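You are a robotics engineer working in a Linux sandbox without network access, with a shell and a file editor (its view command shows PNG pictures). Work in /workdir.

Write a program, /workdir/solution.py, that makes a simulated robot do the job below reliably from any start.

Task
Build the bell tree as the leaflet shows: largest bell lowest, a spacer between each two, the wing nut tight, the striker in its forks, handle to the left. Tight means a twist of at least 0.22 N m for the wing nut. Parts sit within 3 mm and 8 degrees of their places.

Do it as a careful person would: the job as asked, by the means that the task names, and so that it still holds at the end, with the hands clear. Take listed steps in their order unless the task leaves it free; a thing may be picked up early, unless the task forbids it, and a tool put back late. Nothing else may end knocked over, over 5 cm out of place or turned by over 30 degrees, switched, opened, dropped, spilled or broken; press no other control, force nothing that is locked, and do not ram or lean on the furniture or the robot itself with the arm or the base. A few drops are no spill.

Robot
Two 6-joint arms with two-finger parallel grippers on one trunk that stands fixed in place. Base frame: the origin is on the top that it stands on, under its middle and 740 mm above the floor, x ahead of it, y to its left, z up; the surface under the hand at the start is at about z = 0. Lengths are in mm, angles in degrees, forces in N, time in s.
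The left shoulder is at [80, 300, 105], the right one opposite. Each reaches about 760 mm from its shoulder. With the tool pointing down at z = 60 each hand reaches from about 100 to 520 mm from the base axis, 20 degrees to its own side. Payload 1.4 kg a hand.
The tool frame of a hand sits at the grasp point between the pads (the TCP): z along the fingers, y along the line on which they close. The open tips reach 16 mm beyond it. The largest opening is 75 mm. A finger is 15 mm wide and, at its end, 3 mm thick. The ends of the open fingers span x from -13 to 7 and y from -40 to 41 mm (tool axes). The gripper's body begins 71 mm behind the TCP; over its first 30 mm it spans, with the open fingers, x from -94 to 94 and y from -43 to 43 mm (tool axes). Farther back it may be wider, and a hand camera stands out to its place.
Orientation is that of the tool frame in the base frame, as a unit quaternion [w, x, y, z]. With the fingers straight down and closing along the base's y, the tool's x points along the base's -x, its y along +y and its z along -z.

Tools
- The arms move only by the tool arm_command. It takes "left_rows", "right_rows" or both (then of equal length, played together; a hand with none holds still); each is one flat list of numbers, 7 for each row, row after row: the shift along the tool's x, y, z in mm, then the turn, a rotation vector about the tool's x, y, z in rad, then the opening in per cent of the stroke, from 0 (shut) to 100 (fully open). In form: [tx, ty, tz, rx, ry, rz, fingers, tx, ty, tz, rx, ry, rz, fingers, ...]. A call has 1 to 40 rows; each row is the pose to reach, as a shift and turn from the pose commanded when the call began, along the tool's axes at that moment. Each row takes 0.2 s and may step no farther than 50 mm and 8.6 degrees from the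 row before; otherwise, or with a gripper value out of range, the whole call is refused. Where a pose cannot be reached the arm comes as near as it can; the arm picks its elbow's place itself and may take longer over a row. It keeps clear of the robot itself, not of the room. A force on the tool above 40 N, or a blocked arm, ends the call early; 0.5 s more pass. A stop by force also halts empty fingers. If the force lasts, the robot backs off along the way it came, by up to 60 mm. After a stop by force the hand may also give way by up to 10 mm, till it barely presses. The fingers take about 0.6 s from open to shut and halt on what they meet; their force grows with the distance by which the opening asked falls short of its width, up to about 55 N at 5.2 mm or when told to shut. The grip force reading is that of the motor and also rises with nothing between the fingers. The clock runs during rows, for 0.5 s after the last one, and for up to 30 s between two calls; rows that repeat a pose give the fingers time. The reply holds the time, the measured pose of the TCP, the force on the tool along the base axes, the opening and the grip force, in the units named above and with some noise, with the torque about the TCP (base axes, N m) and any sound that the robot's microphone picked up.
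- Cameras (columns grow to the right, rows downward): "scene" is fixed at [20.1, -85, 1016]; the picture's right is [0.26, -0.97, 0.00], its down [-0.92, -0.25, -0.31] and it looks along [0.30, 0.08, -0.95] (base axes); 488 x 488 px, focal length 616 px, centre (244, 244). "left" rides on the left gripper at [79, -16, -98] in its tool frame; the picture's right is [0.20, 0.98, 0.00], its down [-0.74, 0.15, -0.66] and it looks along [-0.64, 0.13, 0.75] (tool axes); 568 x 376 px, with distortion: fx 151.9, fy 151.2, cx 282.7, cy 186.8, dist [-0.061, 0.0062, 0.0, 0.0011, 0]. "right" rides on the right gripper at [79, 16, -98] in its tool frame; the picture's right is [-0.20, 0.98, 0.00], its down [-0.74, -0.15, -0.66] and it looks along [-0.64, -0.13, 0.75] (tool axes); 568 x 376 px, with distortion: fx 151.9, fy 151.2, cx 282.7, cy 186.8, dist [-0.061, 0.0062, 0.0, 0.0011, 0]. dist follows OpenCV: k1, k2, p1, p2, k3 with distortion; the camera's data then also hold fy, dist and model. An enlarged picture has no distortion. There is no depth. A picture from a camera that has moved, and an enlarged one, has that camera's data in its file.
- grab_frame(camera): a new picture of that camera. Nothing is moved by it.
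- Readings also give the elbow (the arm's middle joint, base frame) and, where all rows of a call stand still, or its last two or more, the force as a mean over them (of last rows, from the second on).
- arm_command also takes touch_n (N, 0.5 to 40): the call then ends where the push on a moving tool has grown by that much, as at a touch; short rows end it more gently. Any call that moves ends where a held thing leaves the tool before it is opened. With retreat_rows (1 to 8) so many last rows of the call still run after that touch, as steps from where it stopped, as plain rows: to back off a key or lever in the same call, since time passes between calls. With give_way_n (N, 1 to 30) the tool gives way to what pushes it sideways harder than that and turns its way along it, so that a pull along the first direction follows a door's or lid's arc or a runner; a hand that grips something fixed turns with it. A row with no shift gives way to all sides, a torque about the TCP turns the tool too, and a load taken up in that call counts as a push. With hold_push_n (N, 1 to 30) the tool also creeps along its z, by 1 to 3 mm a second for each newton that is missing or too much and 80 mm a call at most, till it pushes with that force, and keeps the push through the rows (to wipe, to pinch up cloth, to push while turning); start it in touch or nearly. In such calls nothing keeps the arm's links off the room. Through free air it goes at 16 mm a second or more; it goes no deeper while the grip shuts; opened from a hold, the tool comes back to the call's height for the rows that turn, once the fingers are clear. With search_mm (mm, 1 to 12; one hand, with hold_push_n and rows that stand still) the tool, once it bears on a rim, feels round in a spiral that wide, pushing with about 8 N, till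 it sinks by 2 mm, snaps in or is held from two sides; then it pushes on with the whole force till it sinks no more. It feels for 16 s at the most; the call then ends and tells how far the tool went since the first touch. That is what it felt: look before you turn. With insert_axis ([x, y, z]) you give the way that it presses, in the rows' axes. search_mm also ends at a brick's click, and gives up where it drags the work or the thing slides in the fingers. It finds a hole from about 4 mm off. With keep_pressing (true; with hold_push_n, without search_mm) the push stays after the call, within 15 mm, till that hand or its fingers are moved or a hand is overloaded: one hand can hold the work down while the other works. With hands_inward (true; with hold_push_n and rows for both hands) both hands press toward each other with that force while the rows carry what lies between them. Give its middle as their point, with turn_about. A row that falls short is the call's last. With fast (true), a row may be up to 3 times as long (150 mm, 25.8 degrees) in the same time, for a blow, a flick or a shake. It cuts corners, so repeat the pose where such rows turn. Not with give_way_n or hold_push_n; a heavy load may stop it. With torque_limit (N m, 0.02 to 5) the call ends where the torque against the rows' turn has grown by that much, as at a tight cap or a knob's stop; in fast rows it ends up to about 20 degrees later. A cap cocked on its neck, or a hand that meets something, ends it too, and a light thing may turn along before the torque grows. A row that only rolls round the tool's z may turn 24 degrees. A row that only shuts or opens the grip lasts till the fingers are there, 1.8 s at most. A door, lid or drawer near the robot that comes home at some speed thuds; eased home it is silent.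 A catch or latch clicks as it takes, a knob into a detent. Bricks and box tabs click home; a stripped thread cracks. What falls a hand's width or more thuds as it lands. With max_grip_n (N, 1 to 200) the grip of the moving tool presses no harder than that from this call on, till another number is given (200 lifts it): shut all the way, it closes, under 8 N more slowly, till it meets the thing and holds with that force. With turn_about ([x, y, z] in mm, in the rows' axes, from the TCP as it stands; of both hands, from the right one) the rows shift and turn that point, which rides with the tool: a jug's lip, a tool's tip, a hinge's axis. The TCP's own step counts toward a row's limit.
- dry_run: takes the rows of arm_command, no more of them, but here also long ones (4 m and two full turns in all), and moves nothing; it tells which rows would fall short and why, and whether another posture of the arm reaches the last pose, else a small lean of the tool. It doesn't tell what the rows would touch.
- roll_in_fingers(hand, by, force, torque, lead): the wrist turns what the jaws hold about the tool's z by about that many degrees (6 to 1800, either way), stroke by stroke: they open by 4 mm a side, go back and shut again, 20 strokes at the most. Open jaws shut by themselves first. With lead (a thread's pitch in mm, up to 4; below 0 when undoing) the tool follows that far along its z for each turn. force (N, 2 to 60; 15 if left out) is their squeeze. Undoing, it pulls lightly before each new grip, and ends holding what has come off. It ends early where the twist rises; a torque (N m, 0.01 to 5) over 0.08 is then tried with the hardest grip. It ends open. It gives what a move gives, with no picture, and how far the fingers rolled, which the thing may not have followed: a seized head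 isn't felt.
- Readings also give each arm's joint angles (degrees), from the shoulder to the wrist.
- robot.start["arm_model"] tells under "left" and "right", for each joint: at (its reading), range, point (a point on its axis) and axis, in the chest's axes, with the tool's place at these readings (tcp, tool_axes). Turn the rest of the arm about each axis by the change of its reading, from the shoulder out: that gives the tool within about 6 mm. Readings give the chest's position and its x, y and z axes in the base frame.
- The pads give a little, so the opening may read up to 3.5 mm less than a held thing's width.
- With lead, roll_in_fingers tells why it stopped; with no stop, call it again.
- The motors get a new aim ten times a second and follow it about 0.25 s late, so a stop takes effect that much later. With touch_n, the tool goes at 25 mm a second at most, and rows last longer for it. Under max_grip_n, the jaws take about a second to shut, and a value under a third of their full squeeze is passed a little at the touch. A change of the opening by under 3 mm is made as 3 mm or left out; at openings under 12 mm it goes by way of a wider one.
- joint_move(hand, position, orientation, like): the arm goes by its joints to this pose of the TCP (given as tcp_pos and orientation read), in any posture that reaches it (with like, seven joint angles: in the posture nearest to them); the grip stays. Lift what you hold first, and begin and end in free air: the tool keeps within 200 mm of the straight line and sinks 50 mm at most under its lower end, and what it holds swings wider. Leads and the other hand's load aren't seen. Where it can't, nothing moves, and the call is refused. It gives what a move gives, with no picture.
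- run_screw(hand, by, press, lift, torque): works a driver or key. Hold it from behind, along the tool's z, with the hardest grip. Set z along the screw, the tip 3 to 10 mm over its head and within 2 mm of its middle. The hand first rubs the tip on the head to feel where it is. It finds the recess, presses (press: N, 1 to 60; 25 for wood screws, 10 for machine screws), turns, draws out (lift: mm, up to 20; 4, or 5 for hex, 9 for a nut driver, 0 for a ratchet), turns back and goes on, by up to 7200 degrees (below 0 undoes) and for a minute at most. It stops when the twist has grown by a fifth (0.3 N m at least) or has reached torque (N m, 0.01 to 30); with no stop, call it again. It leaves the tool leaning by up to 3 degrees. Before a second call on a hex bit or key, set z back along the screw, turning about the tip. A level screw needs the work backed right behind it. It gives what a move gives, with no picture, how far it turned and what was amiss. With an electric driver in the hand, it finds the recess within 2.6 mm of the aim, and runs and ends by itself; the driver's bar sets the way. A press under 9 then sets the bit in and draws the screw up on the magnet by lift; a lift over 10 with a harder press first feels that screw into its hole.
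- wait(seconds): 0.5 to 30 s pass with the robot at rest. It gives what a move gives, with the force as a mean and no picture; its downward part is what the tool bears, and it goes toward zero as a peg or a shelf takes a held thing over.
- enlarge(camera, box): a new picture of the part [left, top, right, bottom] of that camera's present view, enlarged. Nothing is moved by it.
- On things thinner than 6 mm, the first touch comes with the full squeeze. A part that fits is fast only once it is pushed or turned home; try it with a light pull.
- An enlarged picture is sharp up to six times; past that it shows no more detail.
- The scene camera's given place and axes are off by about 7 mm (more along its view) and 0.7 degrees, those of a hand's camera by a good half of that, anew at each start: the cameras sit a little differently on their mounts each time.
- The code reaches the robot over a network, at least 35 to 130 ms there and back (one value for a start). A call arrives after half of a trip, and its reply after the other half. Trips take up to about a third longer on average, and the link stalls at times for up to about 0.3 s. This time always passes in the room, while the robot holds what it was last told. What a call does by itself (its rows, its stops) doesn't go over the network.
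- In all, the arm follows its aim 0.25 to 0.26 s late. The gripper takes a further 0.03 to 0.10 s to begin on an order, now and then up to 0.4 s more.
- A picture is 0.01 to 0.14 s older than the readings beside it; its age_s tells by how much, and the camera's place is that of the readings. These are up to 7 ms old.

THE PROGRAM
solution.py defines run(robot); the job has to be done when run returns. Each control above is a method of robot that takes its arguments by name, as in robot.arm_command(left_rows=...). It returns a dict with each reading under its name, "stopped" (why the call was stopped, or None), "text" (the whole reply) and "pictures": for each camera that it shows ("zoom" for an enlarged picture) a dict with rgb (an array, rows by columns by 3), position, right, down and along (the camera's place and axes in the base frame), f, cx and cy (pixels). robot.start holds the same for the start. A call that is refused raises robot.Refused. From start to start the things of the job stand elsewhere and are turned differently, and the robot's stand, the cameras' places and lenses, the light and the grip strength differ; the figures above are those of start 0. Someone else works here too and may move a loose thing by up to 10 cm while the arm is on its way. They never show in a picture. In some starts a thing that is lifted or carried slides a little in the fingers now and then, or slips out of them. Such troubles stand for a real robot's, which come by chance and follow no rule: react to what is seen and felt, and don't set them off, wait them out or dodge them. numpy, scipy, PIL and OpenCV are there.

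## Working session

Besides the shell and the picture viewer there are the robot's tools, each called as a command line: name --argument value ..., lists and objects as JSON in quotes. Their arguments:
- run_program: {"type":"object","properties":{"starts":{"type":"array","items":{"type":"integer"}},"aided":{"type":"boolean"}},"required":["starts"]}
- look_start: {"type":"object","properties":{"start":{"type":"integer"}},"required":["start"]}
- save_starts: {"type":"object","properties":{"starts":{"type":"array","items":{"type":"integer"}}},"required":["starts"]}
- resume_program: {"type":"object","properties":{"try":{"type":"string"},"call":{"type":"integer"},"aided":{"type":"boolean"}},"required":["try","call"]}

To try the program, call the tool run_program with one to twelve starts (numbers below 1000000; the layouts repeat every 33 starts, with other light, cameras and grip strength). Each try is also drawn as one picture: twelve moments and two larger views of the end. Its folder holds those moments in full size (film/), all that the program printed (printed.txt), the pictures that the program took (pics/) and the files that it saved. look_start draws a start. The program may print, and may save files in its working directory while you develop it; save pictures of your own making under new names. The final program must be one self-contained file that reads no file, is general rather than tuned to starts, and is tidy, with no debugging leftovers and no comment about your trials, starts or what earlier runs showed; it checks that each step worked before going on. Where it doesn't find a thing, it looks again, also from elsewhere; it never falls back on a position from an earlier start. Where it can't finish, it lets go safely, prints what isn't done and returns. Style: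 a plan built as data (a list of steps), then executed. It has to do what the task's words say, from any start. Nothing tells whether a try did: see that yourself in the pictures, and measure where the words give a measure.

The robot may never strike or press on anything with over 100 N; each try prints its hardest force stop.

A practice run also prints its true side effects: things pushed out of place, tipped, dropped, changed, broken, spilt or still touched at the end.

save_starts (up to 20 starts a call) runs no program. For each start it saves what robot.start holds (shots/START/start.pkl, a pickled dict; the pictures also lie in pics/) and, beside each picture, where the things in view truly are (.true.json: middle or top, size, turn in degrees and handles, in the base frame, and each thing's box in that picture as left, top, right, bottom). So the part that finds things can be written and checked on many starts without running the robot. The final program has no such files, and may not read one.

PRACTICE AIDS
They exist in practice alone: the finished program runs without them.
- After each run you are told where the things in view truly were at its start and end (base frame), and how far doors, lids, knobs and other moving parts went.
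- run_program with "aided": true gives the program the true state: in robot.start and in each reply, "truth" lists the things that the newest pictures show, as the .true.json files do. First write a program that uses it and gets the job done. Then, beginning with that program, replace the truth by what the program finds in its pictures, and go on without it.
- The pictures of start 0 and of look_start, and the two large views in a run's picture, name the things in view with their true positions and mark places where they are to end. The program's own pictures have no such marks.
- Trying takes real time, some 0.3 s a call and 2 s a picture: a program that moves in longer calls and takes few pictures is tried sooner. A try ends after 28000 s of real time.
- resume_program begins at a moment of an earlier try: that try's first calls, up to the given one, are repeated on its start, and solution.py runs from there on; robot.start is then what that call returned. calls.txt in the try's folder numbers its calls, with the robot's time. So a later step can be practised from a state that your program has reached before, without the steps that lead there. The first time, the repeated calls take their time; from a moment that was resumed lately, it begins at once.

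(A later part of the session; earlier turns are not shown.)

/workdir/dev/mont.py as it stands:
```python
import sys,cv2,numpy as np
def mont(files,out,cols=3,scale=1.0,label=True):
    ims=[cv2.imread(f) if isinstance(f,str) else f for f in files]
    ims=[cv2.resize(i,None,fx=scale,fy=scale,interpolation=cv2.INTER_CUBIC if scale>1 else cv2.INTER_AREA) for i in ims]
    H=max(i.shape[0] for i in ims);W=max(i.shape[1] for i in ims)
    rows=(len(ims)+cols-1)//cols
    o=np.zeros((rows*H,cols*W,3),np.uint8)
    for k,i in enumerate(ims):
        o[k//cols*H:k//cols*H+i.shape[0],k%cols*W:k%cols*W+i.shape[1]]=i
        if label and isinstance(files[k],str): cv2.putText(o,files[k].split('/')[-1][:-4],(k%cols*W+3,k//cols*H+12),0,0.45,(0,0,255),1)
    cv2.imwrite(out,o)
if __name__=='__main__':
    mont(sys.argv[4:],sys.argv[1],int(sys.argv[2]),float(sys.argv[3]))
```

View /tmp/m.png

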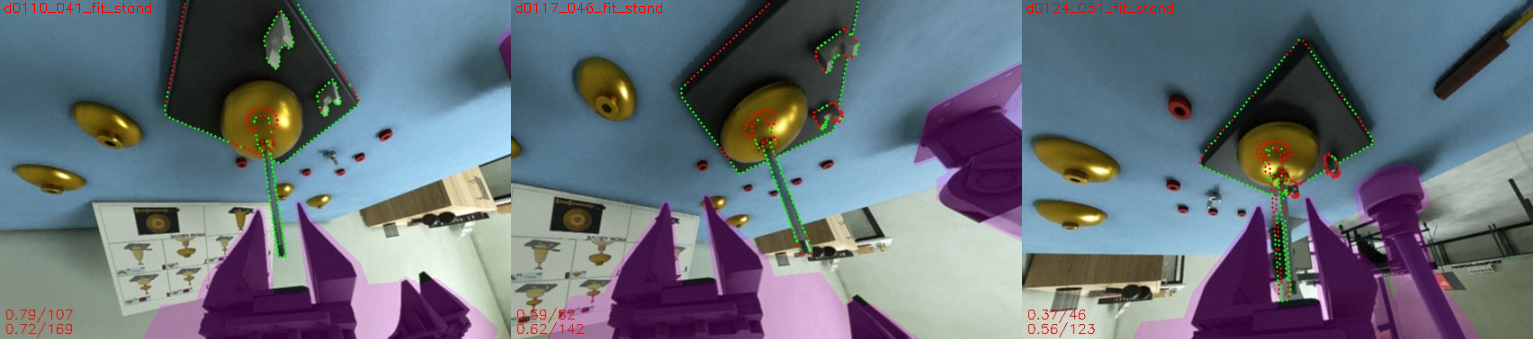

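```bash
cd /workdir && cat src/g_things.py src/c_shapes.py src/d_vision.py
```

```text
# ---------------------------------------------------------------- the things of the job

class Part:
    """A loose part. Its frame has z along its bore; seat and top are where it bears and is borne on in the stack."""

    def __init__(self, kind, pose, width=0):
        self.kind, self.pose, self.width = kind, pose, width
        if kind == 'bell':
            self.shape, self.top = bell_shape(width), bell_height(width)
            self.seat, self.neck = self.top - BELL_BORE_LENGTH, self.top - BOSS_HEIGHT
        elif kind == 'spacer':
            self.shape, self.seat, self.neck, self.top = spacer_shape(), 0.0, 0.0, SPACER_HEIGHT
        elif kind == 'nut':
            self.shape, self.seat, self.neck, self.top = nut_shape(), 0.0, 1.0, HUB_HEIGHT
        else:
            self.shape, self.seat, self.neck, self.top = striker_shape(), 0.0, 0.0, 0.0
        self.points = np.vstack([piece.points for piece in self.shape])

    def __str__(self):
        return f'{self.width} mm bell' if self.kind == 'bell' else self.kind

    @property
    def middle(self):
        return (self.points.min(0) + self.points.max(0)) / 2

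    @property
    def upright(self):
        return self.pose.tilt < 45

    def world(self):
        return self.pose(self.points)

    def at(self, pose):
        moved = copy.copy(self)
        moved.pose = pose
        return moved

    def resting(self, spot, R):
        """The part with these axes and its middle over a spot of the table."""
        return self.at(Pose([*(spot[:2] - (R @ self.middle)[:2]), -(self.points @ R[2]).min()], R))

    def restings(self, spot, along=None):
        """The ways in which the part may lie at a spot; a striker lies along a direction, if that is known."""
        if self.kind == 'striker':
            axes = [rot_z(yaw) for yaw in (range(0, 360, 30) if along is None else (along, along + 180))]
        else:
            axes = [np.eye(3)] + [rot_z(yaw) @ rot_x(90) for yaw in range(0, 180, 30) if self.kind == 'spacer']
        return [self.resting(spot, R) for R in axes]

    def solids(self):
        if self.kind == 'bell' and self.pose.tilt < 10:
            foot, r = self.pose.p[2], self.width / 2
            rings = ((r, 0.45 * self.neck), (0.85 * r, 0.75 * self.neck), (0.6 * r, self.neck - 1), (BOSS_RADIUS, self.top))
            return [solid(self.pose, (0, 0), height=(foot, foot + top), radius=radius) for radius, top in rings]
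        world = self.world()
        middle, sides, yaw = cv2.minAreaRect(np.float32(world[:, :2]))
        return [solid(Pose([*middle, 0], rot_z(yaw)), (0, 0), np.array(sides) / 2, (world[:, 2].min(), world[:, 2].max()))]

    def balls(self):
        """Balls in its own frame that cover it."""
        if self.kind == 'bell':
            ring = lathe([(self.width / 2 - 9, 8)], 12)
            return np.vstack([np.c_[ring, np.full(len(ring), 10.0)], [(0, 0, self.top - 10, 14)]])
        if self.kind == 'striker':
            return np.array([(x, 0, 0, 9 if x < -40 or x > 75 else 5) for x in np.linspace(-81, 81, 15)])
        return np.array([(0, 0, self.top / 2, 10.5)] + [(x, 0, 15, 7) for x in (-15, 15) if self.kind == 'nut'])


class Stand:
    def __init__(self, pose):
        self.pose, self.stack = pose, []

    def level(self, count=None):
        """The height on which the next part will bear, or the one after so many."""
        return SLEEVE_TOP + sum(part.top - part.seat for part in self.stack[:count])

    def place_for(self, part, count=None):
        """A part's pose in the stand's frame as the next in the stack, or after so many."""
        return Pose(ROD + Z * (self.level(count) - part.seat))

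    def shape(self):
        pieces = stand_shape(self.level())
        for count, part in enumerate(self.stack):
            place = self.place_for(part, count)
            pieces += [Piece(place(piece.points), 'any', 3 + count, 0.6)
                       for piece in part.shape if piece.layer == 0]
        return pieces

    def solids(self, rod=True):
        """The stand's bodies; without the rod, only the parts that stand out from it are among them."""
        solids = [solid(self.pose, (0, 0), PLATE[:2], (0, PLATE[2])),
                  *(solid(self.pose, (x, FORK_Y), (4, 9), (0, FORK_TOP)) for x in (-FORK_X, FORK_X))]
        for count, part in enumerate(self.stack):
            part.pose = self.pose @ self.place_for(part, count)
            solids += part.solids()[:None if rod else 2] if part.kind == 'bell' else []
        return solids + rod * [solid(self.pose, ROD[:2], height=(0, self.level()), radius=BOSS_RADIUS),
                               solid(self.pose, ROD[:2], height=(0, ROD_TOP), radius=4)]


LEAFLET_SLOPE = 0.57
LEAFLET_CORNERS = np.vstack([block((-210, 210), (0, 193), [0]), block((-210, 210), [151], [265])])


def leaflet_solids(pose):
    """The leaflet's easel as steps; its frame lies under the middle of its front edge, with y to the back."""
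    fronts = np.arange(0, 265, 53) * LEAFLET_SLOPE
    return [solid(pose, (0, (front + 200) / 2), (220, (200 - front) / 2), (0, front / LEAFLET_SLOPE + 56))
            for front in fronts]
# ---------------------------------------------------------------- the parts' shapes

class Piece:
    """A convex piece of a part, with the kind of edge that its outline makes in a picture.

    A piece hides the outlines of the other pieces of its layer and of the layers below.
    A flat piece shows only from the side that it faces.
    """

    def __init__(self, points, edge, layer=0, weight=1.0, facing=None):
        self.points = np.asarray(points, float)
        self.edge, self.layer, self.weight, self.facing = edge, layer, weight, facing


def lathe(profile, count=48, centre=(0, 0, 0)):
    """Points on the rings (radius, height) of a round body."""
    a = np.arange(count) * 360.0 / count
    return np.vstack([np.c_[r * cos(a), r * sin(a), np.full(count, z)] for r, z in profile]) + centre


def block(xs, ys, zs):
    return np.array(list(itertools.product(xs, ys, zs)), float)


def chamfered(radius, low, high, by):
    return [(radius - by, low), (radius, low + by), (radius, high - by), (radius - by, high)]


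def mouth(radius, height, edge, facing=Z):
    return Piece(lathe([(radius, height)]), edge, layer=1, facing=facing)


BELL_WIDTHS = (96, 88, 80, 72, 64, 56)
BOSS_HEIGHT, BOSS_RADIUS, BELL_BORE_LENGTH, BORE_RADIUS = 9.0, 10.0, 11.0, 4.5
SPACER_HEIGHT, SPACER_RADIUS = 10.0, 9.5
HUB_HEIGHT, HUB_RADIUS = 10.9, 8.5
PLATE, PLATE_FOOT, FLANGE_TOP = np.array([85.3, 68.5, 17.0]), 3.2, 21.0
ROD = np.array([0.0, 13.5, 0.0])
ROD_TOP, THREAD_FOOT, SLEEVE_TOP, PITCH = 178.0, 166.0, 50.0, 1.25
FORK_X, FORK_Y, FORK_FLOOR, FORK_TOP = 35.0, -52.5, 29.0, 39.0
# The nut stands, lies on its hub, or lies on its hub and on one or both of its wings.
NUT_RESTS = [np.eye(3), rot_x(90), rot_x(90) @ rot_z(17.5), rot_x(90) @ rot_z(-17.5), rot_x(123)]


def bell_height(width):
    return 11.0 + width / 4


def bell_shape(width):
    """A bell, with the origin at the middle of its rim."""
    top, t = bell_height(width), np.linspace(0, 85, 18)
    dome = np.c_[width / 2 * cos(t) ** 0.57, (top - BOSS_HEIGHT) * sin(t) ** 1.25]
    return [Piece(lathe(dome, 72), 'gold'),
            Piece(lathe(chamfered(BOSS_RADIUS, top - BOSS_HEIGHT - 1, top, 0.8)), 'gold'),
            mouth(BORE_RADIUS, top, 'dark')]


def spacer_shape():
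    return [Piece(lathe(chamfered(SPACER_RADIUS, 0, SPACER_HEIGHT, 0.7)), 'red')]


def nut_shape():
    """The wing nut, with the origin under the middle of its hub and the wings along x."""
    wing = np.array([(7, 0.9), (14.2, 4.2), (21, 13.3), (21, 20), (20, 21), (14.2, 21), (7, 10.8)])
    wings = [np.array([(side * x, y, z) for x, z in wing for y in (-1.85, 1.85)]) for side in (1, -1)]
    hub = lathe(chamfered(HUB_RADIUS, 0, HUB_HEIGHT, 0.6))
    return [Piece(points, 'any') for points in (hub, *wings)] + [mouth(4.4, HUB_HEIGHT, 'any'), mouth(4.2, 0, 'any', -Z)]


def striker_shape():
    """The striker, with the origin at the middle of its axis, x towards its head and a flat side down."""
    def bar(profile, count):
        return lathe(profile, count)[:, [2, 0, 1]]
    return [Piece(bar(chamfered(8.4, -87.5, -40, 1.5), 6), 'any'),
            Piece(bar(chamfered(8.25, 75.8, 87.5, 1.3), 6), 'gold'),
            Piece(bar([(2.55, -41), (2.55, 76)], 16), 'gold')]


def plate_points():
    ball = unit(np.vstack([lathe([(1, z) for z in (-1, -0.4, 0, 0.4, 1)], 16), Z, -Z]))
    corners = block((-1, 1), (-1, 1), (-1, 1))
    middle = Z * (PLATE[2] + PLATE_FOOT) / 2
    return np.vstack([middle + corner * (PLATE - middle - 3) + 3 * ball[(ball * corner > -0.01).all(1)] for corner in corners])


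def fork_pieces():
    pieces = []
    for x in (-FORK_X, FORK_X):
        xs = (x - 4, x + 4)
        pieces.append(block(xs, (FORK_Y - 9, FORK_Y + 9), (PLATE[2], FORK_FLOOR)))
        for s in (-1, 1):
            pieces.append(np.vstack([block(xs, (FORK_Y + 4 * s, FORK_Y + 9 * s), (FORK_FLOOR - 1, FORK_TOP - 3.5)),
                                     block(xs, (FORK_Y + 6.5 * s, FORK_Y + 9 * s), (FORK_TOP,))]))
    return [Piece(points, 'bright', layer=1, weight=0.5) for points in pieces]


def rod_piece(low):
    return Piece(lathe([(4, low), (4, ROD_TOP - 1.3), (2.7, ROD_TOP)], 48, ROD), 'any', layer=20)


def stand_shape(covered=SLEEVE_TOP):
    return [Piece(plate_points(), 'grey'), *fork_pieces(),
            Piece(lathe([(18, FLANGE_TOP)], 72, ROD), 'bright', layer=1),
            Piece(lathe([(9, FLANGE_TOP), (9, SLEEVE_TOP)], 48, ROD), 'any', layer=2, weight=0.5),
            rod_piece(covered)]


# ---------------------------------------------------------------- the gripper's shape

def finger_section(opening, side, z, thickness=None):
    """The corners of a cut through a finger, in the tool's frame."""
    back, face = 16.0 - z, opening / 2 + 0.2
    return block((5.0, -6.1 - 0.89 * back), (side * face, side * (face + (thickness or 2.75 + 0.18 * back))), (z,))


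def finger_tips(opening):
    pieces = []
    for side in (1, -1):
        cuts = [finger_section(opening, side, z) for z in (16, -3, -1, -30)]
        pieces += [Piece(np.vstack(cuts[:2]), 'dark'), Piece(np.vstack(cuts[2:]), None)]
    return pieces


def gripper_bodies(opening):
    """Convex bodies that together cover the gripper as its own camera sees it."""
    bodies = [block((-92, 8), (-64, 64), (-69, -105)), lathe([(34, -100), (34, -200)], 16, (-44, 0, 0))]
    for side in (1, -1):
        knee = finger_section(opening, side, -7)
        bodies.append(np.vstack([finger_section(opening, side, 16), knee]))
        bodies.append(np.vstack([knee, finger_section(opening, side, -55, 28), finger_section(opening, side, -72, 27)]))
    return bodies


# ---------------------------------------------------------------- pictures

MIXES = {'gold': (0.5, 0.5, -1.0), 'red': (1.0, -1.0, 0.0), 'grey': (1.5, 0.0, -1.5),
         'bright': (0.33, 0.33, 0.33), 'dark': (-0.33, -0.33, -0.33)}


class View:
    """A picture without distortion and the pose of its camera."""

    def __init__(self, picture, pose=None):
        self.rgb = np.asarray(picture['rgb'], np.float32)
        self.pose = pose or camera_pose(picture)
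        self.f = float(picture['f'])
        self.centre = np.array([picture['cx'], picture['cy']], float) - 0.5
        self.shape = self.rgb.shape[:2]
        self.hidden = np.zeros(self.shape, np.uint8)
        self.maps = {}

    def depth(self, points):
        return (np.asarray(points, float) - self.pose.p) @ self.pose.R[:, 2]

    def project(self, points):
        v = (np.asarray(points, float) - self.pose.p) @ self.pose.R
        return v[..., :2] / np.maximum(v[..., 2:], 5.0) * self.f + self.centre

    def rays(self, pixels):
        v = (np.asarray(pixels, float) - self.centre) / self.f
        return unit(np.concatenate([v, np.ones_like(v[..., :1])], -1) @ self.pose.R.T)

    def within(self, pixels, border=2):
        pixels = np.asarray(pixels)
        return ((pixels >= border) & (pixels <= np.array(self.shape[::-1]) - 1 - border)).all(-1)

    def outline(self, points):
        pixels = np.clip(self.project(points), -2e4, 2e4).astype(np.float32)
        return cv2.convexHull(pixels)[:, 0]

    def mask(self, points):
        mask = np.zeros(self.shape, np.uint8)
        if self.depth(points).max() > 5:
            cv2.fillConvexPoly(mask, np.round(self.outline(points) * 8).astype(np.int32), 1, shift=3)
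        return mask

    def hide(self, points, margin=2):
        """Leave out of all fits what a convex body covers."""
        disc = cv2.getStructuringElement(cv2.MORPH_ELLIPSE, (2 * margin + 1,) * 2)
        self.hidden |= cv2.dilate(self.mask(points), disc)

    def shown(self, pixels):
        u = np.clip(np.round(pixels).astype(int), 0, np.array(self.shape[::-1]) - 1)
        return self.within(pixels) & (self.hidden[u[..., 1], u[..., 0]] == 0)

    def edge_map(self, edge):
        """A picture that falls by about 1 across an outline of that kind, from inside to outside."""
        if edge not in self.maps:
            level = cv2.blur(self.rgb.mean(2), (61, 61)) + 30
            image = self.rgb / level[..., None] * 2.2 if edge == 'any' else self.rgb @ np.float32(MIXES[edge]) / level * 1.5
            self.maps[edge] = cv2.GaussianBlur(image, (0, 0), 0.7)
        return self.maps[edge]

    def grain(self, edge):
        if (edge, 'grain') not in self.maps:
            steps = np.atleast_3d(np.diff(self.edge_map(edge)[::4], axis=1))
            self.maps[edge, 'grain'] = float(np.median(np.linalg.norm(steps, axis=2)))
        return self.maps[edge, 'grain']

    def shrunk(self, factor):
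        """The same view with its pixels larger by a factor."""
        (cx, cy), scale = (self.centre + 0.5) / factor, {'dsize': None, 'fx': 1 / factor, 'fy': 1 / factor}
        view = View({'rgb': cv2.resize(self.rgb, interpolation=cv2.INTER_AREA, **scale),
                     'f': self.f / factor, 'cx': cx, 'cy': cy}, self.pose)
        view.hidden = cv2.resize(self.hidden, interpolation=cv2.INTER_NEAREST, **scale)
        return view

    def slopes(self, edge, blur):
        if (edge, blur) not in self.maps:
            image = cv2.GaussianBlur(self.edge_map(edge), (0, 0), blur) * blur * 0.3
            self.maps[edge, blur] = cv2.Sobel(image, -1, 1, 0), cv2.Sobel(image, -1, 0, 1)
        return self.maps[edge, blur]


def camera_pose(picture):
    axes = np.column_stack([picture['right'], picture['down'], picture['along']])
    return Pose(picture['position'], Rotation.from_matrix(axes).as_matrix())


def sample(image, pixels):
    pixels = np.asarray(pixels, np.float32)
    return cv2.remap(image, pixels[..., 0], pixels[..., 1], cv2.INTER_LINEAR, borderMode=cv2.BORDER_REPLICATE)


def inside_by(hull, pixels):
    """How far pixels lie inside a convex outline."""
    along = np.roll(hull, -1, 0) - hull
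    keep = np.linalg.norm(along, axis=1) > 1e-3
    inward = unit(along[keep])[:, ::-1] * [-1, 1]
    return (pixels @ inward.T - (hull[keep] * inward).sum(1)).min(1, initial=1e6)


def trace(view, pieces, pose, spacing=5.0):
    """Points along the visible outline of each piece: (piece, points in the part's frame, pixels, normals)."""
    outlines = []
    for piece in pieces:
        world = pose(piece.points)
        facing = piece.facing is None or unit(view.pose.p - world.mean(0)) @ pose.R @ piece.facing > 0.2
        if facing and view.depth(world).min() > 10:
            pixels = view.project(world)
            order = cv2.convexHull(pixels.astype(np.float32), returnPoints=False)[:, 0]
            if len(order) > 2:
                outlines.append((piece, order, pixels[order], view.depth(world[order])))
    traced = []
    for piece, order, hull, depth in outlines:
        if not piece.edge:
            continue
        along = np.roll(hull, -1, 0) - hull
        length = np.linalg.norm(along, axis=1) + 1e-9
        ends = np.cumsum(length)
        count = int(np.clip(ends[-1] / spacing, 12, 400))
        at = (np.arange(count) + 0.5) * ends[-1] / count
        i = np.searchsorted(ends, at)
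        j = (i + 1) % len(order)
        share = 1 - (ends[i] - at) / length[i]
        pixels = hull[i] + along[i] * share[:, None]
        share = (share * depth[i] / (share * depth[i] + (1 - share) * depth[j]))[:, None]
        points = piece.points[order[i]] * (1 - share) + piece.points[order[j]] * share
        normals = unit(along[i])[:, ::-1] * [1, -1]
        keep = view.shown(pixels)
        for other, _, cover, _ in outlines:
            if other is not piece and other.layer >= piece.layer:
                keep &= inside_by(cover, pixels) < -1.5
        if keep.any():
            traced.append((piece, points[keep], pixels[keep], normals[keep]))
    return traced


def edge_offsets(view, edge, pixels, normals, reach):
    """How far along each normal the edge lies, and how strong it is."""
    steps = np.arange(-reach - 1, reach + 1.01, 0.5)
    lines = pixels[:, None] + steps[None, :, None] * normals[:, None]
    across = normals[:, None, ::-1] * [1, -1]
    image = view.edge_map(edge)
    profile = sum(sample(image, lines + across * k) for k in (-1.5, 0, 1.5)) / 3
    fall = profile[:, :-2] - profile[:, 2:]
    fall = np.linalg.norm(fall, axis=2) if edge == 'any' else fall
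    steps = steps[1:-1]
    peak = (fall[:, 1:-1] >= fall[:, :-2]) & (fall[:, 1:-1] > fall[:, 2:])
    merit = peak * np.sqrt(np.maximum(fall[:, 1:-1], 0)) * np.exp(-0.7 * (steps[1:-1] / reach) ** 2)
    i, k = np.arange(len(pixels)), merit.argmax(1) + 1
    a, b, c = fall[i, k - 1], fall[i, k], fall[i, k + 1]
    offsets = steps[k] + np.clip(0.25 * (a - c) / np.minimum(a - 2 * b + c, -1e-6), -0.3, 0.3)
    return offsets, np.where(merit.max(1) > 0, b - 2 * view.grain(edge), 0.0)


class Fit:
    """A part's pose as fitted to pictures, with the share of its outline that was found."""

    def __init__(self, pose, support, count, shares):
        self.pose, self.support, self.count, self.shares = pose, support, count, shares

    @property
    def evenness(self):
        """The share that was found, with each kind of piece counting the same however long its outline is."""
        kinds = collections.defaultdict(list)
        for piece, share in self.shares.items():
            kinds[piece.layer, piece.weight].append(share)
        return np.mean([np.mean(shares) for shares in kinds.values()] or [0.0])


def fit_outline(views, pieces, start, slack, prior=None, anchor=(0, 0, 0), reaches=(10, 6, 4, 2.5, 2, 2)):
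    """Move a part until its outline lies on the edges in the pictures.

    slack: how far the anchor (x, y, z) and the turn (about x, y, z) may be from the prior pose.
    """
    prior, pose, firm = prior or start, start, 1 / np.asarray(slack, float) ** 2
    shares = {}
    for reach in reaches:
        pivot, rows, misses, weights, shares = pose(anchor), [], [], [], {}
        for view in views:
            for piece, points, pixels, normals in trace(view, pieces, pose):
                offsets, strength = edge_offsets(view, piece.edge, pixels, normals, reach)
                world = pose(points)
                local = (world - view.pose.p) @ view.pose.R
                slope = np.c_[normals, -(normals * local[:, :2]).sum(1) / local[:, 2]] * view.f / local[:, 2:]
                slope = slope @ view.pose.R.T
                rows.append(np.c_[slope, np.radians(np.cross(world - pivot, slope))])
                misses.append(offsets)
                weights.append(np.clip((strength - 0.02) / 0.06, 0, 1) * piece.weight)
                shares.setdefault(piece, []).extend((strength > 0.03) & (np.abs(offsets) < 1.2))
        if not rows:
            break
        rows, misses, weights = np.vstack(rows), np.concatenate(misses), np.concatenate(weights)
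        away = np.r_[pivot - prior(anchor), turn_of(pose.R @ prior.R.T)]
        step = np.zeros(6)
        for scale in (1.0, 0.5, 0.3, 0.25):
            w = weights / (1 + ((misses - rows @ step) / (scale * reach)) ** 2) ** 2 / (0.45 * reach) ** 2
            normal = rows.T @ (rows * w[:, None]) + np.diag(firm)
            step = np.linalg.solve(normal, rows.T @ (w * misses) - firm * away)
        pose = pose.turned(turn(step[3:]), pivot).shifted(step[:3])
    found = np.concatenate([[]] + list(shares.values()))
    return Fit(pose, found.mean() if len(found) else 0.0, int(found.sum()),
               {piece: float(np.mean(hits)) for piece, hits in shares.items()})


def slide_outline(view, pieces, pose, reach):
    """Swing a part about the camera, by up to reach pixels, to where its outline meets the most edge."""
    reach = int(np.clip(reach, 6, 110))
    step = 2 + reach // 30
    blur = step + 0.5
    shifts = block(range(-reach, reach + 1, step), range(-reach, reach + 1, step), [0])[:, :2]
    merit, middle = np.zeros(len(shifts)), []
    for piece, _, pixels, normals in trace(view, pieces, pose, spacing=8.0):
        at = shifts[:, None] + pixels
        du, dv = (np.atleast_3d(sample(image, at)) for image in view.slopes(piece.edge, blur))
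        rise, cross = (du * n[:, :1] + dv * n[:, 1:] for n in (normals, normals[:, ::-1] * [1, -1]))
        fall = np.linalg.norm(rise, axis=2) if piece.edge == 'any' else -rise[..., 0]
        merit += (np.clip(fall - np.linalg.norm(cross, axis=2), 0, 0.5) * view.shown(at)).sum(1) * piece.weight
        middle.append(pixels)
    if not middle:
        return pose
    middle = np.vstack(middle).mean(0)
    best = shifts[np.argmax(merit * (1 - 0.15 * (shifts ** 2).sum(1) / reach ** 2))]
    return pose.turned(swing(view.rays(middle), view.rays(middle + best)), view.pose.p)
```

```bash
cd /workdir && python3 dev/mont.py /tmp/m.png 3 0.9 $(find runs/049_start140 -maxdepth 1 -name 'd1067*' -o -maxdepth 1 -name 'd1072*' -o -maxdepth 1 -name 'd1087*' -o -maxdepth 1 -name 'd1088*' -o -maxdepth 1 -name 'd1094*' | sort | head -12)
```

```text
(no output)
```

View /tmp/m.png

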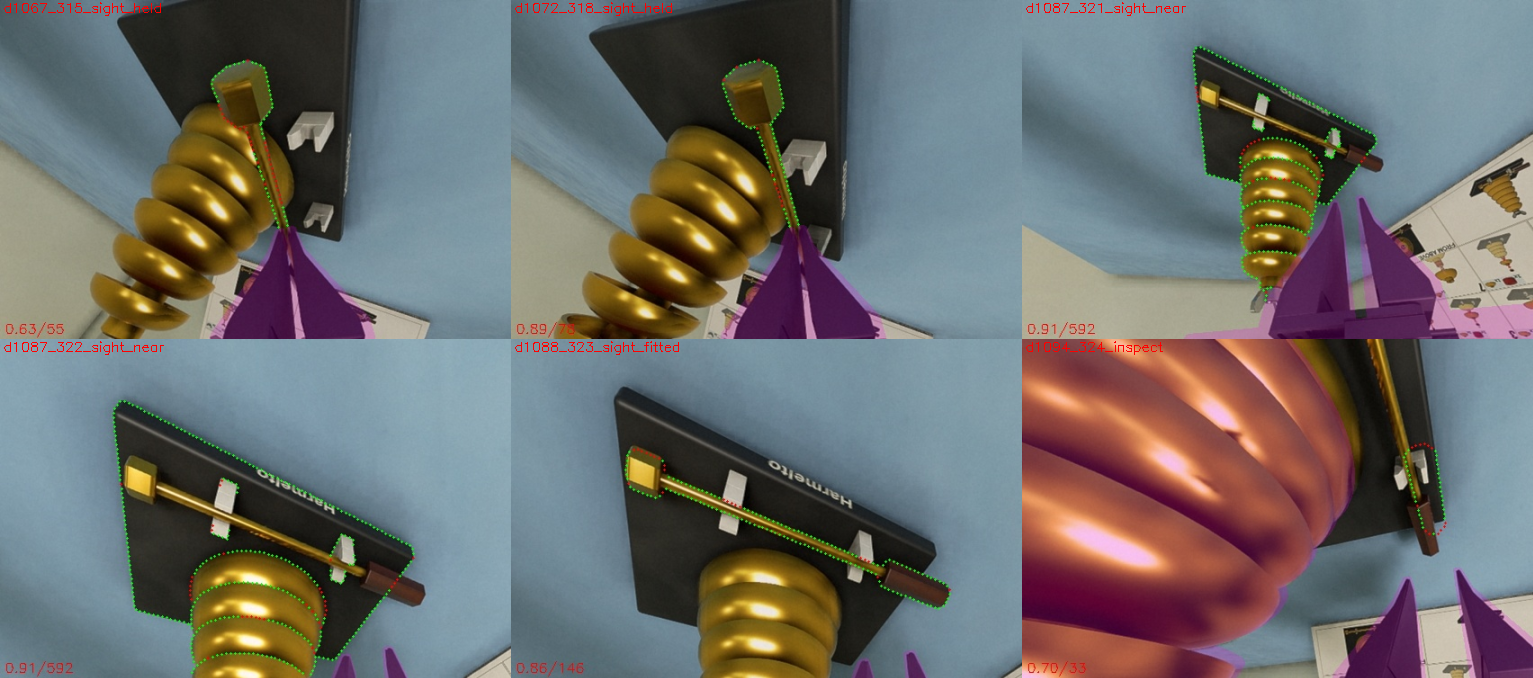

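```bash
cd /workdir && grep -E "FEEL|TROUBLE|> take|sight_held|> enter" runs/049_start139/log.txt | awk '$1>=630 && $1<=770' | cut -c1-170; echo; grep -E "FEEL|TROUBLE|> take|sight_held|> enter|sight_near" runs/049_start141/log.txt | awk '$1>=610 && $1<=740' | cut -c1-170 | head -70; echo; awk '$1>=485 && $1<=560' runs/049_start148/log.txt | grep -v TEXT | cut -c1-200
```

```text
630 767s > take nut<[133.1 -74.3  -0.3] y-19 t0> right lean 35 turned 180 bank 0 at [0.  0.  5.5]
645 788s  sight_held -> True 0.79/100 0.70/93 0.80/82 
645 788s > enter right 54.88
648 795s  sight_held -> True 0.82/86 
659 806s  FEEL nut right h55 lean 35 [0 5] -> [ -0.6   5.9 177.4] calls 9
672 819s  FEEL nut right h55 lean 35 [0 0] -> [ -0.1   0.6 177.2] calls 13
676 823s  FEEL nut right h55 lean 35 [-1.20 0] -> [ -1.3   0.1 177.5] calls 4
688 835s  FEEL nut right h55 lean 35 [1.50 0] -> [ -0.3   1.  176.9] calls 12
698 847s  FEEL nut right h55 lean 35 [-0.50 1.60] -> [ -1.6   2.9 177.1] calls 10
703 853s  FEEL nut right h55 lean 35 [-0.50 -1.60] -> [ -1.   -0.9 177.3] calls 5
712 864s  FEEL nut right h55 lean 35 [-3 0] -> [ -2.7   0.4 177.1] calls 9
721 875s  FEEL nut right h55 lean 35 [3 0] -> [  3.3  -1.  177.7] calls 9
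721 875s TROUBLE in enter the nut does not go on the rod 
725 880s > enter right 54.85
727 882s  sight_held -> True 0.83/88 
736 893s  FEEL nut right h55 lean 35 [0 5] -> [ -0.4   5.  177.4] calls 7
743 902s  FEEL nut right h55 lean 35 [0 0] -> [  0.3  -1.  175.8] calls 7
753 914s  FEEL nut right h55 lean 35 [-1.20 0] -> [ -2.1   0.6 177.3] calls 10
763 925s  FEEL nut right h55 lean 35 [1.50 0] -> [  1.3  -0.9 172.7] calls 10

610 776s  sight_near -> <[337.8   3.6   2.1] y-12 t0> 0.88/405 0.88/405 cpu 2
619 786s  sight_near -> <[337.1   4.3   1.8] y-12 t0> 0.89/293 0.85/395 
620 790s  FEEL spacer right h-2 lean 45 [0 0] -> [  0.3   0.3 177.9] calls 10
627 795s  sight_near -> <[337.9   4.    2.4] y-12 t0> 0.91/309 0.88/422 
628 798s  FEEL spacer right h-2 lean 45 [-1.20 0] -> [ -1.4   2.1 177.8] calls 8
637 806s  sight_near -> <[338.4   3.6   2.6] y-12 t0> 0.89/267 0.86/384 
644 812s  sight_near -> <[339.8   2.6   2.9] y-12 t0> 0.88/271 0.84/383 
645 815s  FEEL spacer right h-2 lean 45 [1.50 0] -> [ -0.   -0.  174.2] calls 17
654 822s  sight_near -> <[338.2   4.1   1.9] y-12 t0> 0.91/288 0.86/391 
658 825s  sight_near -> <[337.7   4.6   2.2] y-12 t0> 0.85/393 0.85/393 
659 828s  FEEL spacer right h-2 lean 45 [-0.50 1.60] -> [  0.4   0.6 174.8] calls 14
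668 835s  sight_near -> <[339.2   2.6   2.5] y-12 t0> 0.91/305 0.87/425 
677 843s  sight_near -> <[339.3   2.7   1.9] y-12 t0> 0.88/274 0.85/389 
678 846s  FEEL spacer right h-2 lean 45 [-0.50 -1.60] -> [  0.3  -0.2 175.3] calls 19
687 853s  sight_near -> <[339.6   3.    2.3] y-12 t0> 0.90/315 0.89/432 
688 856s  FEEL spacer right h-2 lean 45 [-3 0] -> [ -3.    0.8 177.4] calls 10
697 863s  sight_near -> <[338.3   4.1   2.6] y-12 t0> 0.90/256 0.86/376 
703 868s  sight_near -> <[338.3   4.2   2.5] y-12 t0> 0.89/267 0.87/392 
704 871s  FEEL spacer right h-2 lean 45 [3 0] -> [  3.   -0.8 177.5] calls 16
704 871s TROUBLE in enter the spacer does not go on the rod 
708 876s > enter right -1.52
711 879s  sight_held -> True 1.00/51 
713 879s  sight_near -> <[338.3   3.8   2. ] y-12 t0> 0.87/390 0.87/390 
716 881s  sight_near -> <[338.4   3.    2.1] y-12 t0> 0.89/287 0.87/403 
719 883s  sight_near -> <[339.4   2.5   2.5] y-12 t0> 0.88/283 0.86/406 
726 889s  sight_near -> <[338.4   3.    1.9] y-12 t0> 0.90/291 0.87/402 
727 892s  FEEL spacer right h-2 lean 45 [0 0] -> [  0.1  -0.3 169.7] calls 14
732 896s  sight_near -> <[338.4   4.7   3.5] y-12 t0> 0.87/331 0.75/438 
733 896s > take 56 mm bell<[ 297.  -197.3    0.5] y0 t0> right lean 35 turned 0 bank 0 at [ 0.   0.  20.5]

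486 633s move z164 off [ 3.5 -1.   7.1] 1.6 deg op 35.00 F [-1.  -0.4 -1.5]
488 633s  sight_near -> <[378.5  13.3   1.6] y-62 t0> 0.79/260 0.65/440 
489 633s sight_fitted -> <[390.4  19.7  97. ] y-62 t1> 0.95/176 
489 633s STEP put a spacer on the 72 mm bell
492 633s > take spacer<[121.4 218.    1.9] y0 t0> right lean 45 turned 130 bank 0 at [0.  0.  4.5]
505 652s   inspect -> spacer<[122.7 219.    2. ] y0 t0> 1.00/75 
505 652s  confirm right spacer<[122.7 219.    2. ] y0 t0> -> True  
516 661s  move z30 off [ 0.3 -0.4 25.6] 1.2 deg op 38.10 F [-0.6 -0.3 -0.1]
517 661s  refit spacer moved [ 0.7 -0.1  0.1] turn [-0.  -0.1  0. ] 1.00/77
529 671s  move z13 off [-0.3  0.6 38.4] 1.0 deg op 38.10 F [ 0.3 -0.3 -0.9]
530 671s  refit spacer moved [ 0.5 -0.   0.2] turn [-0.1 -0.1 -0. ] 1.00/72
542 681s  move z7 off [-0.1  1.  44. ] 1.0 deg op 38.10 F [-0.2  0.5  0.7]
542 681s TROUBLE in take the right hand does not get to the spacer 1.00/77 1.00/72
542 681s > recover
550 686s > take spacer<[123.9 218.9   2.4] y0 t0> right lean 45 turned 140 bank 0 at [0.  0.  4.5]
557 694s   inspect -> spacer<[124.8 218.6   1.7] y0 t0> 1.00/67 
557 694s  confirm right spacer<[124.8 218.6   1.7] y0 t0> -> True  
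```

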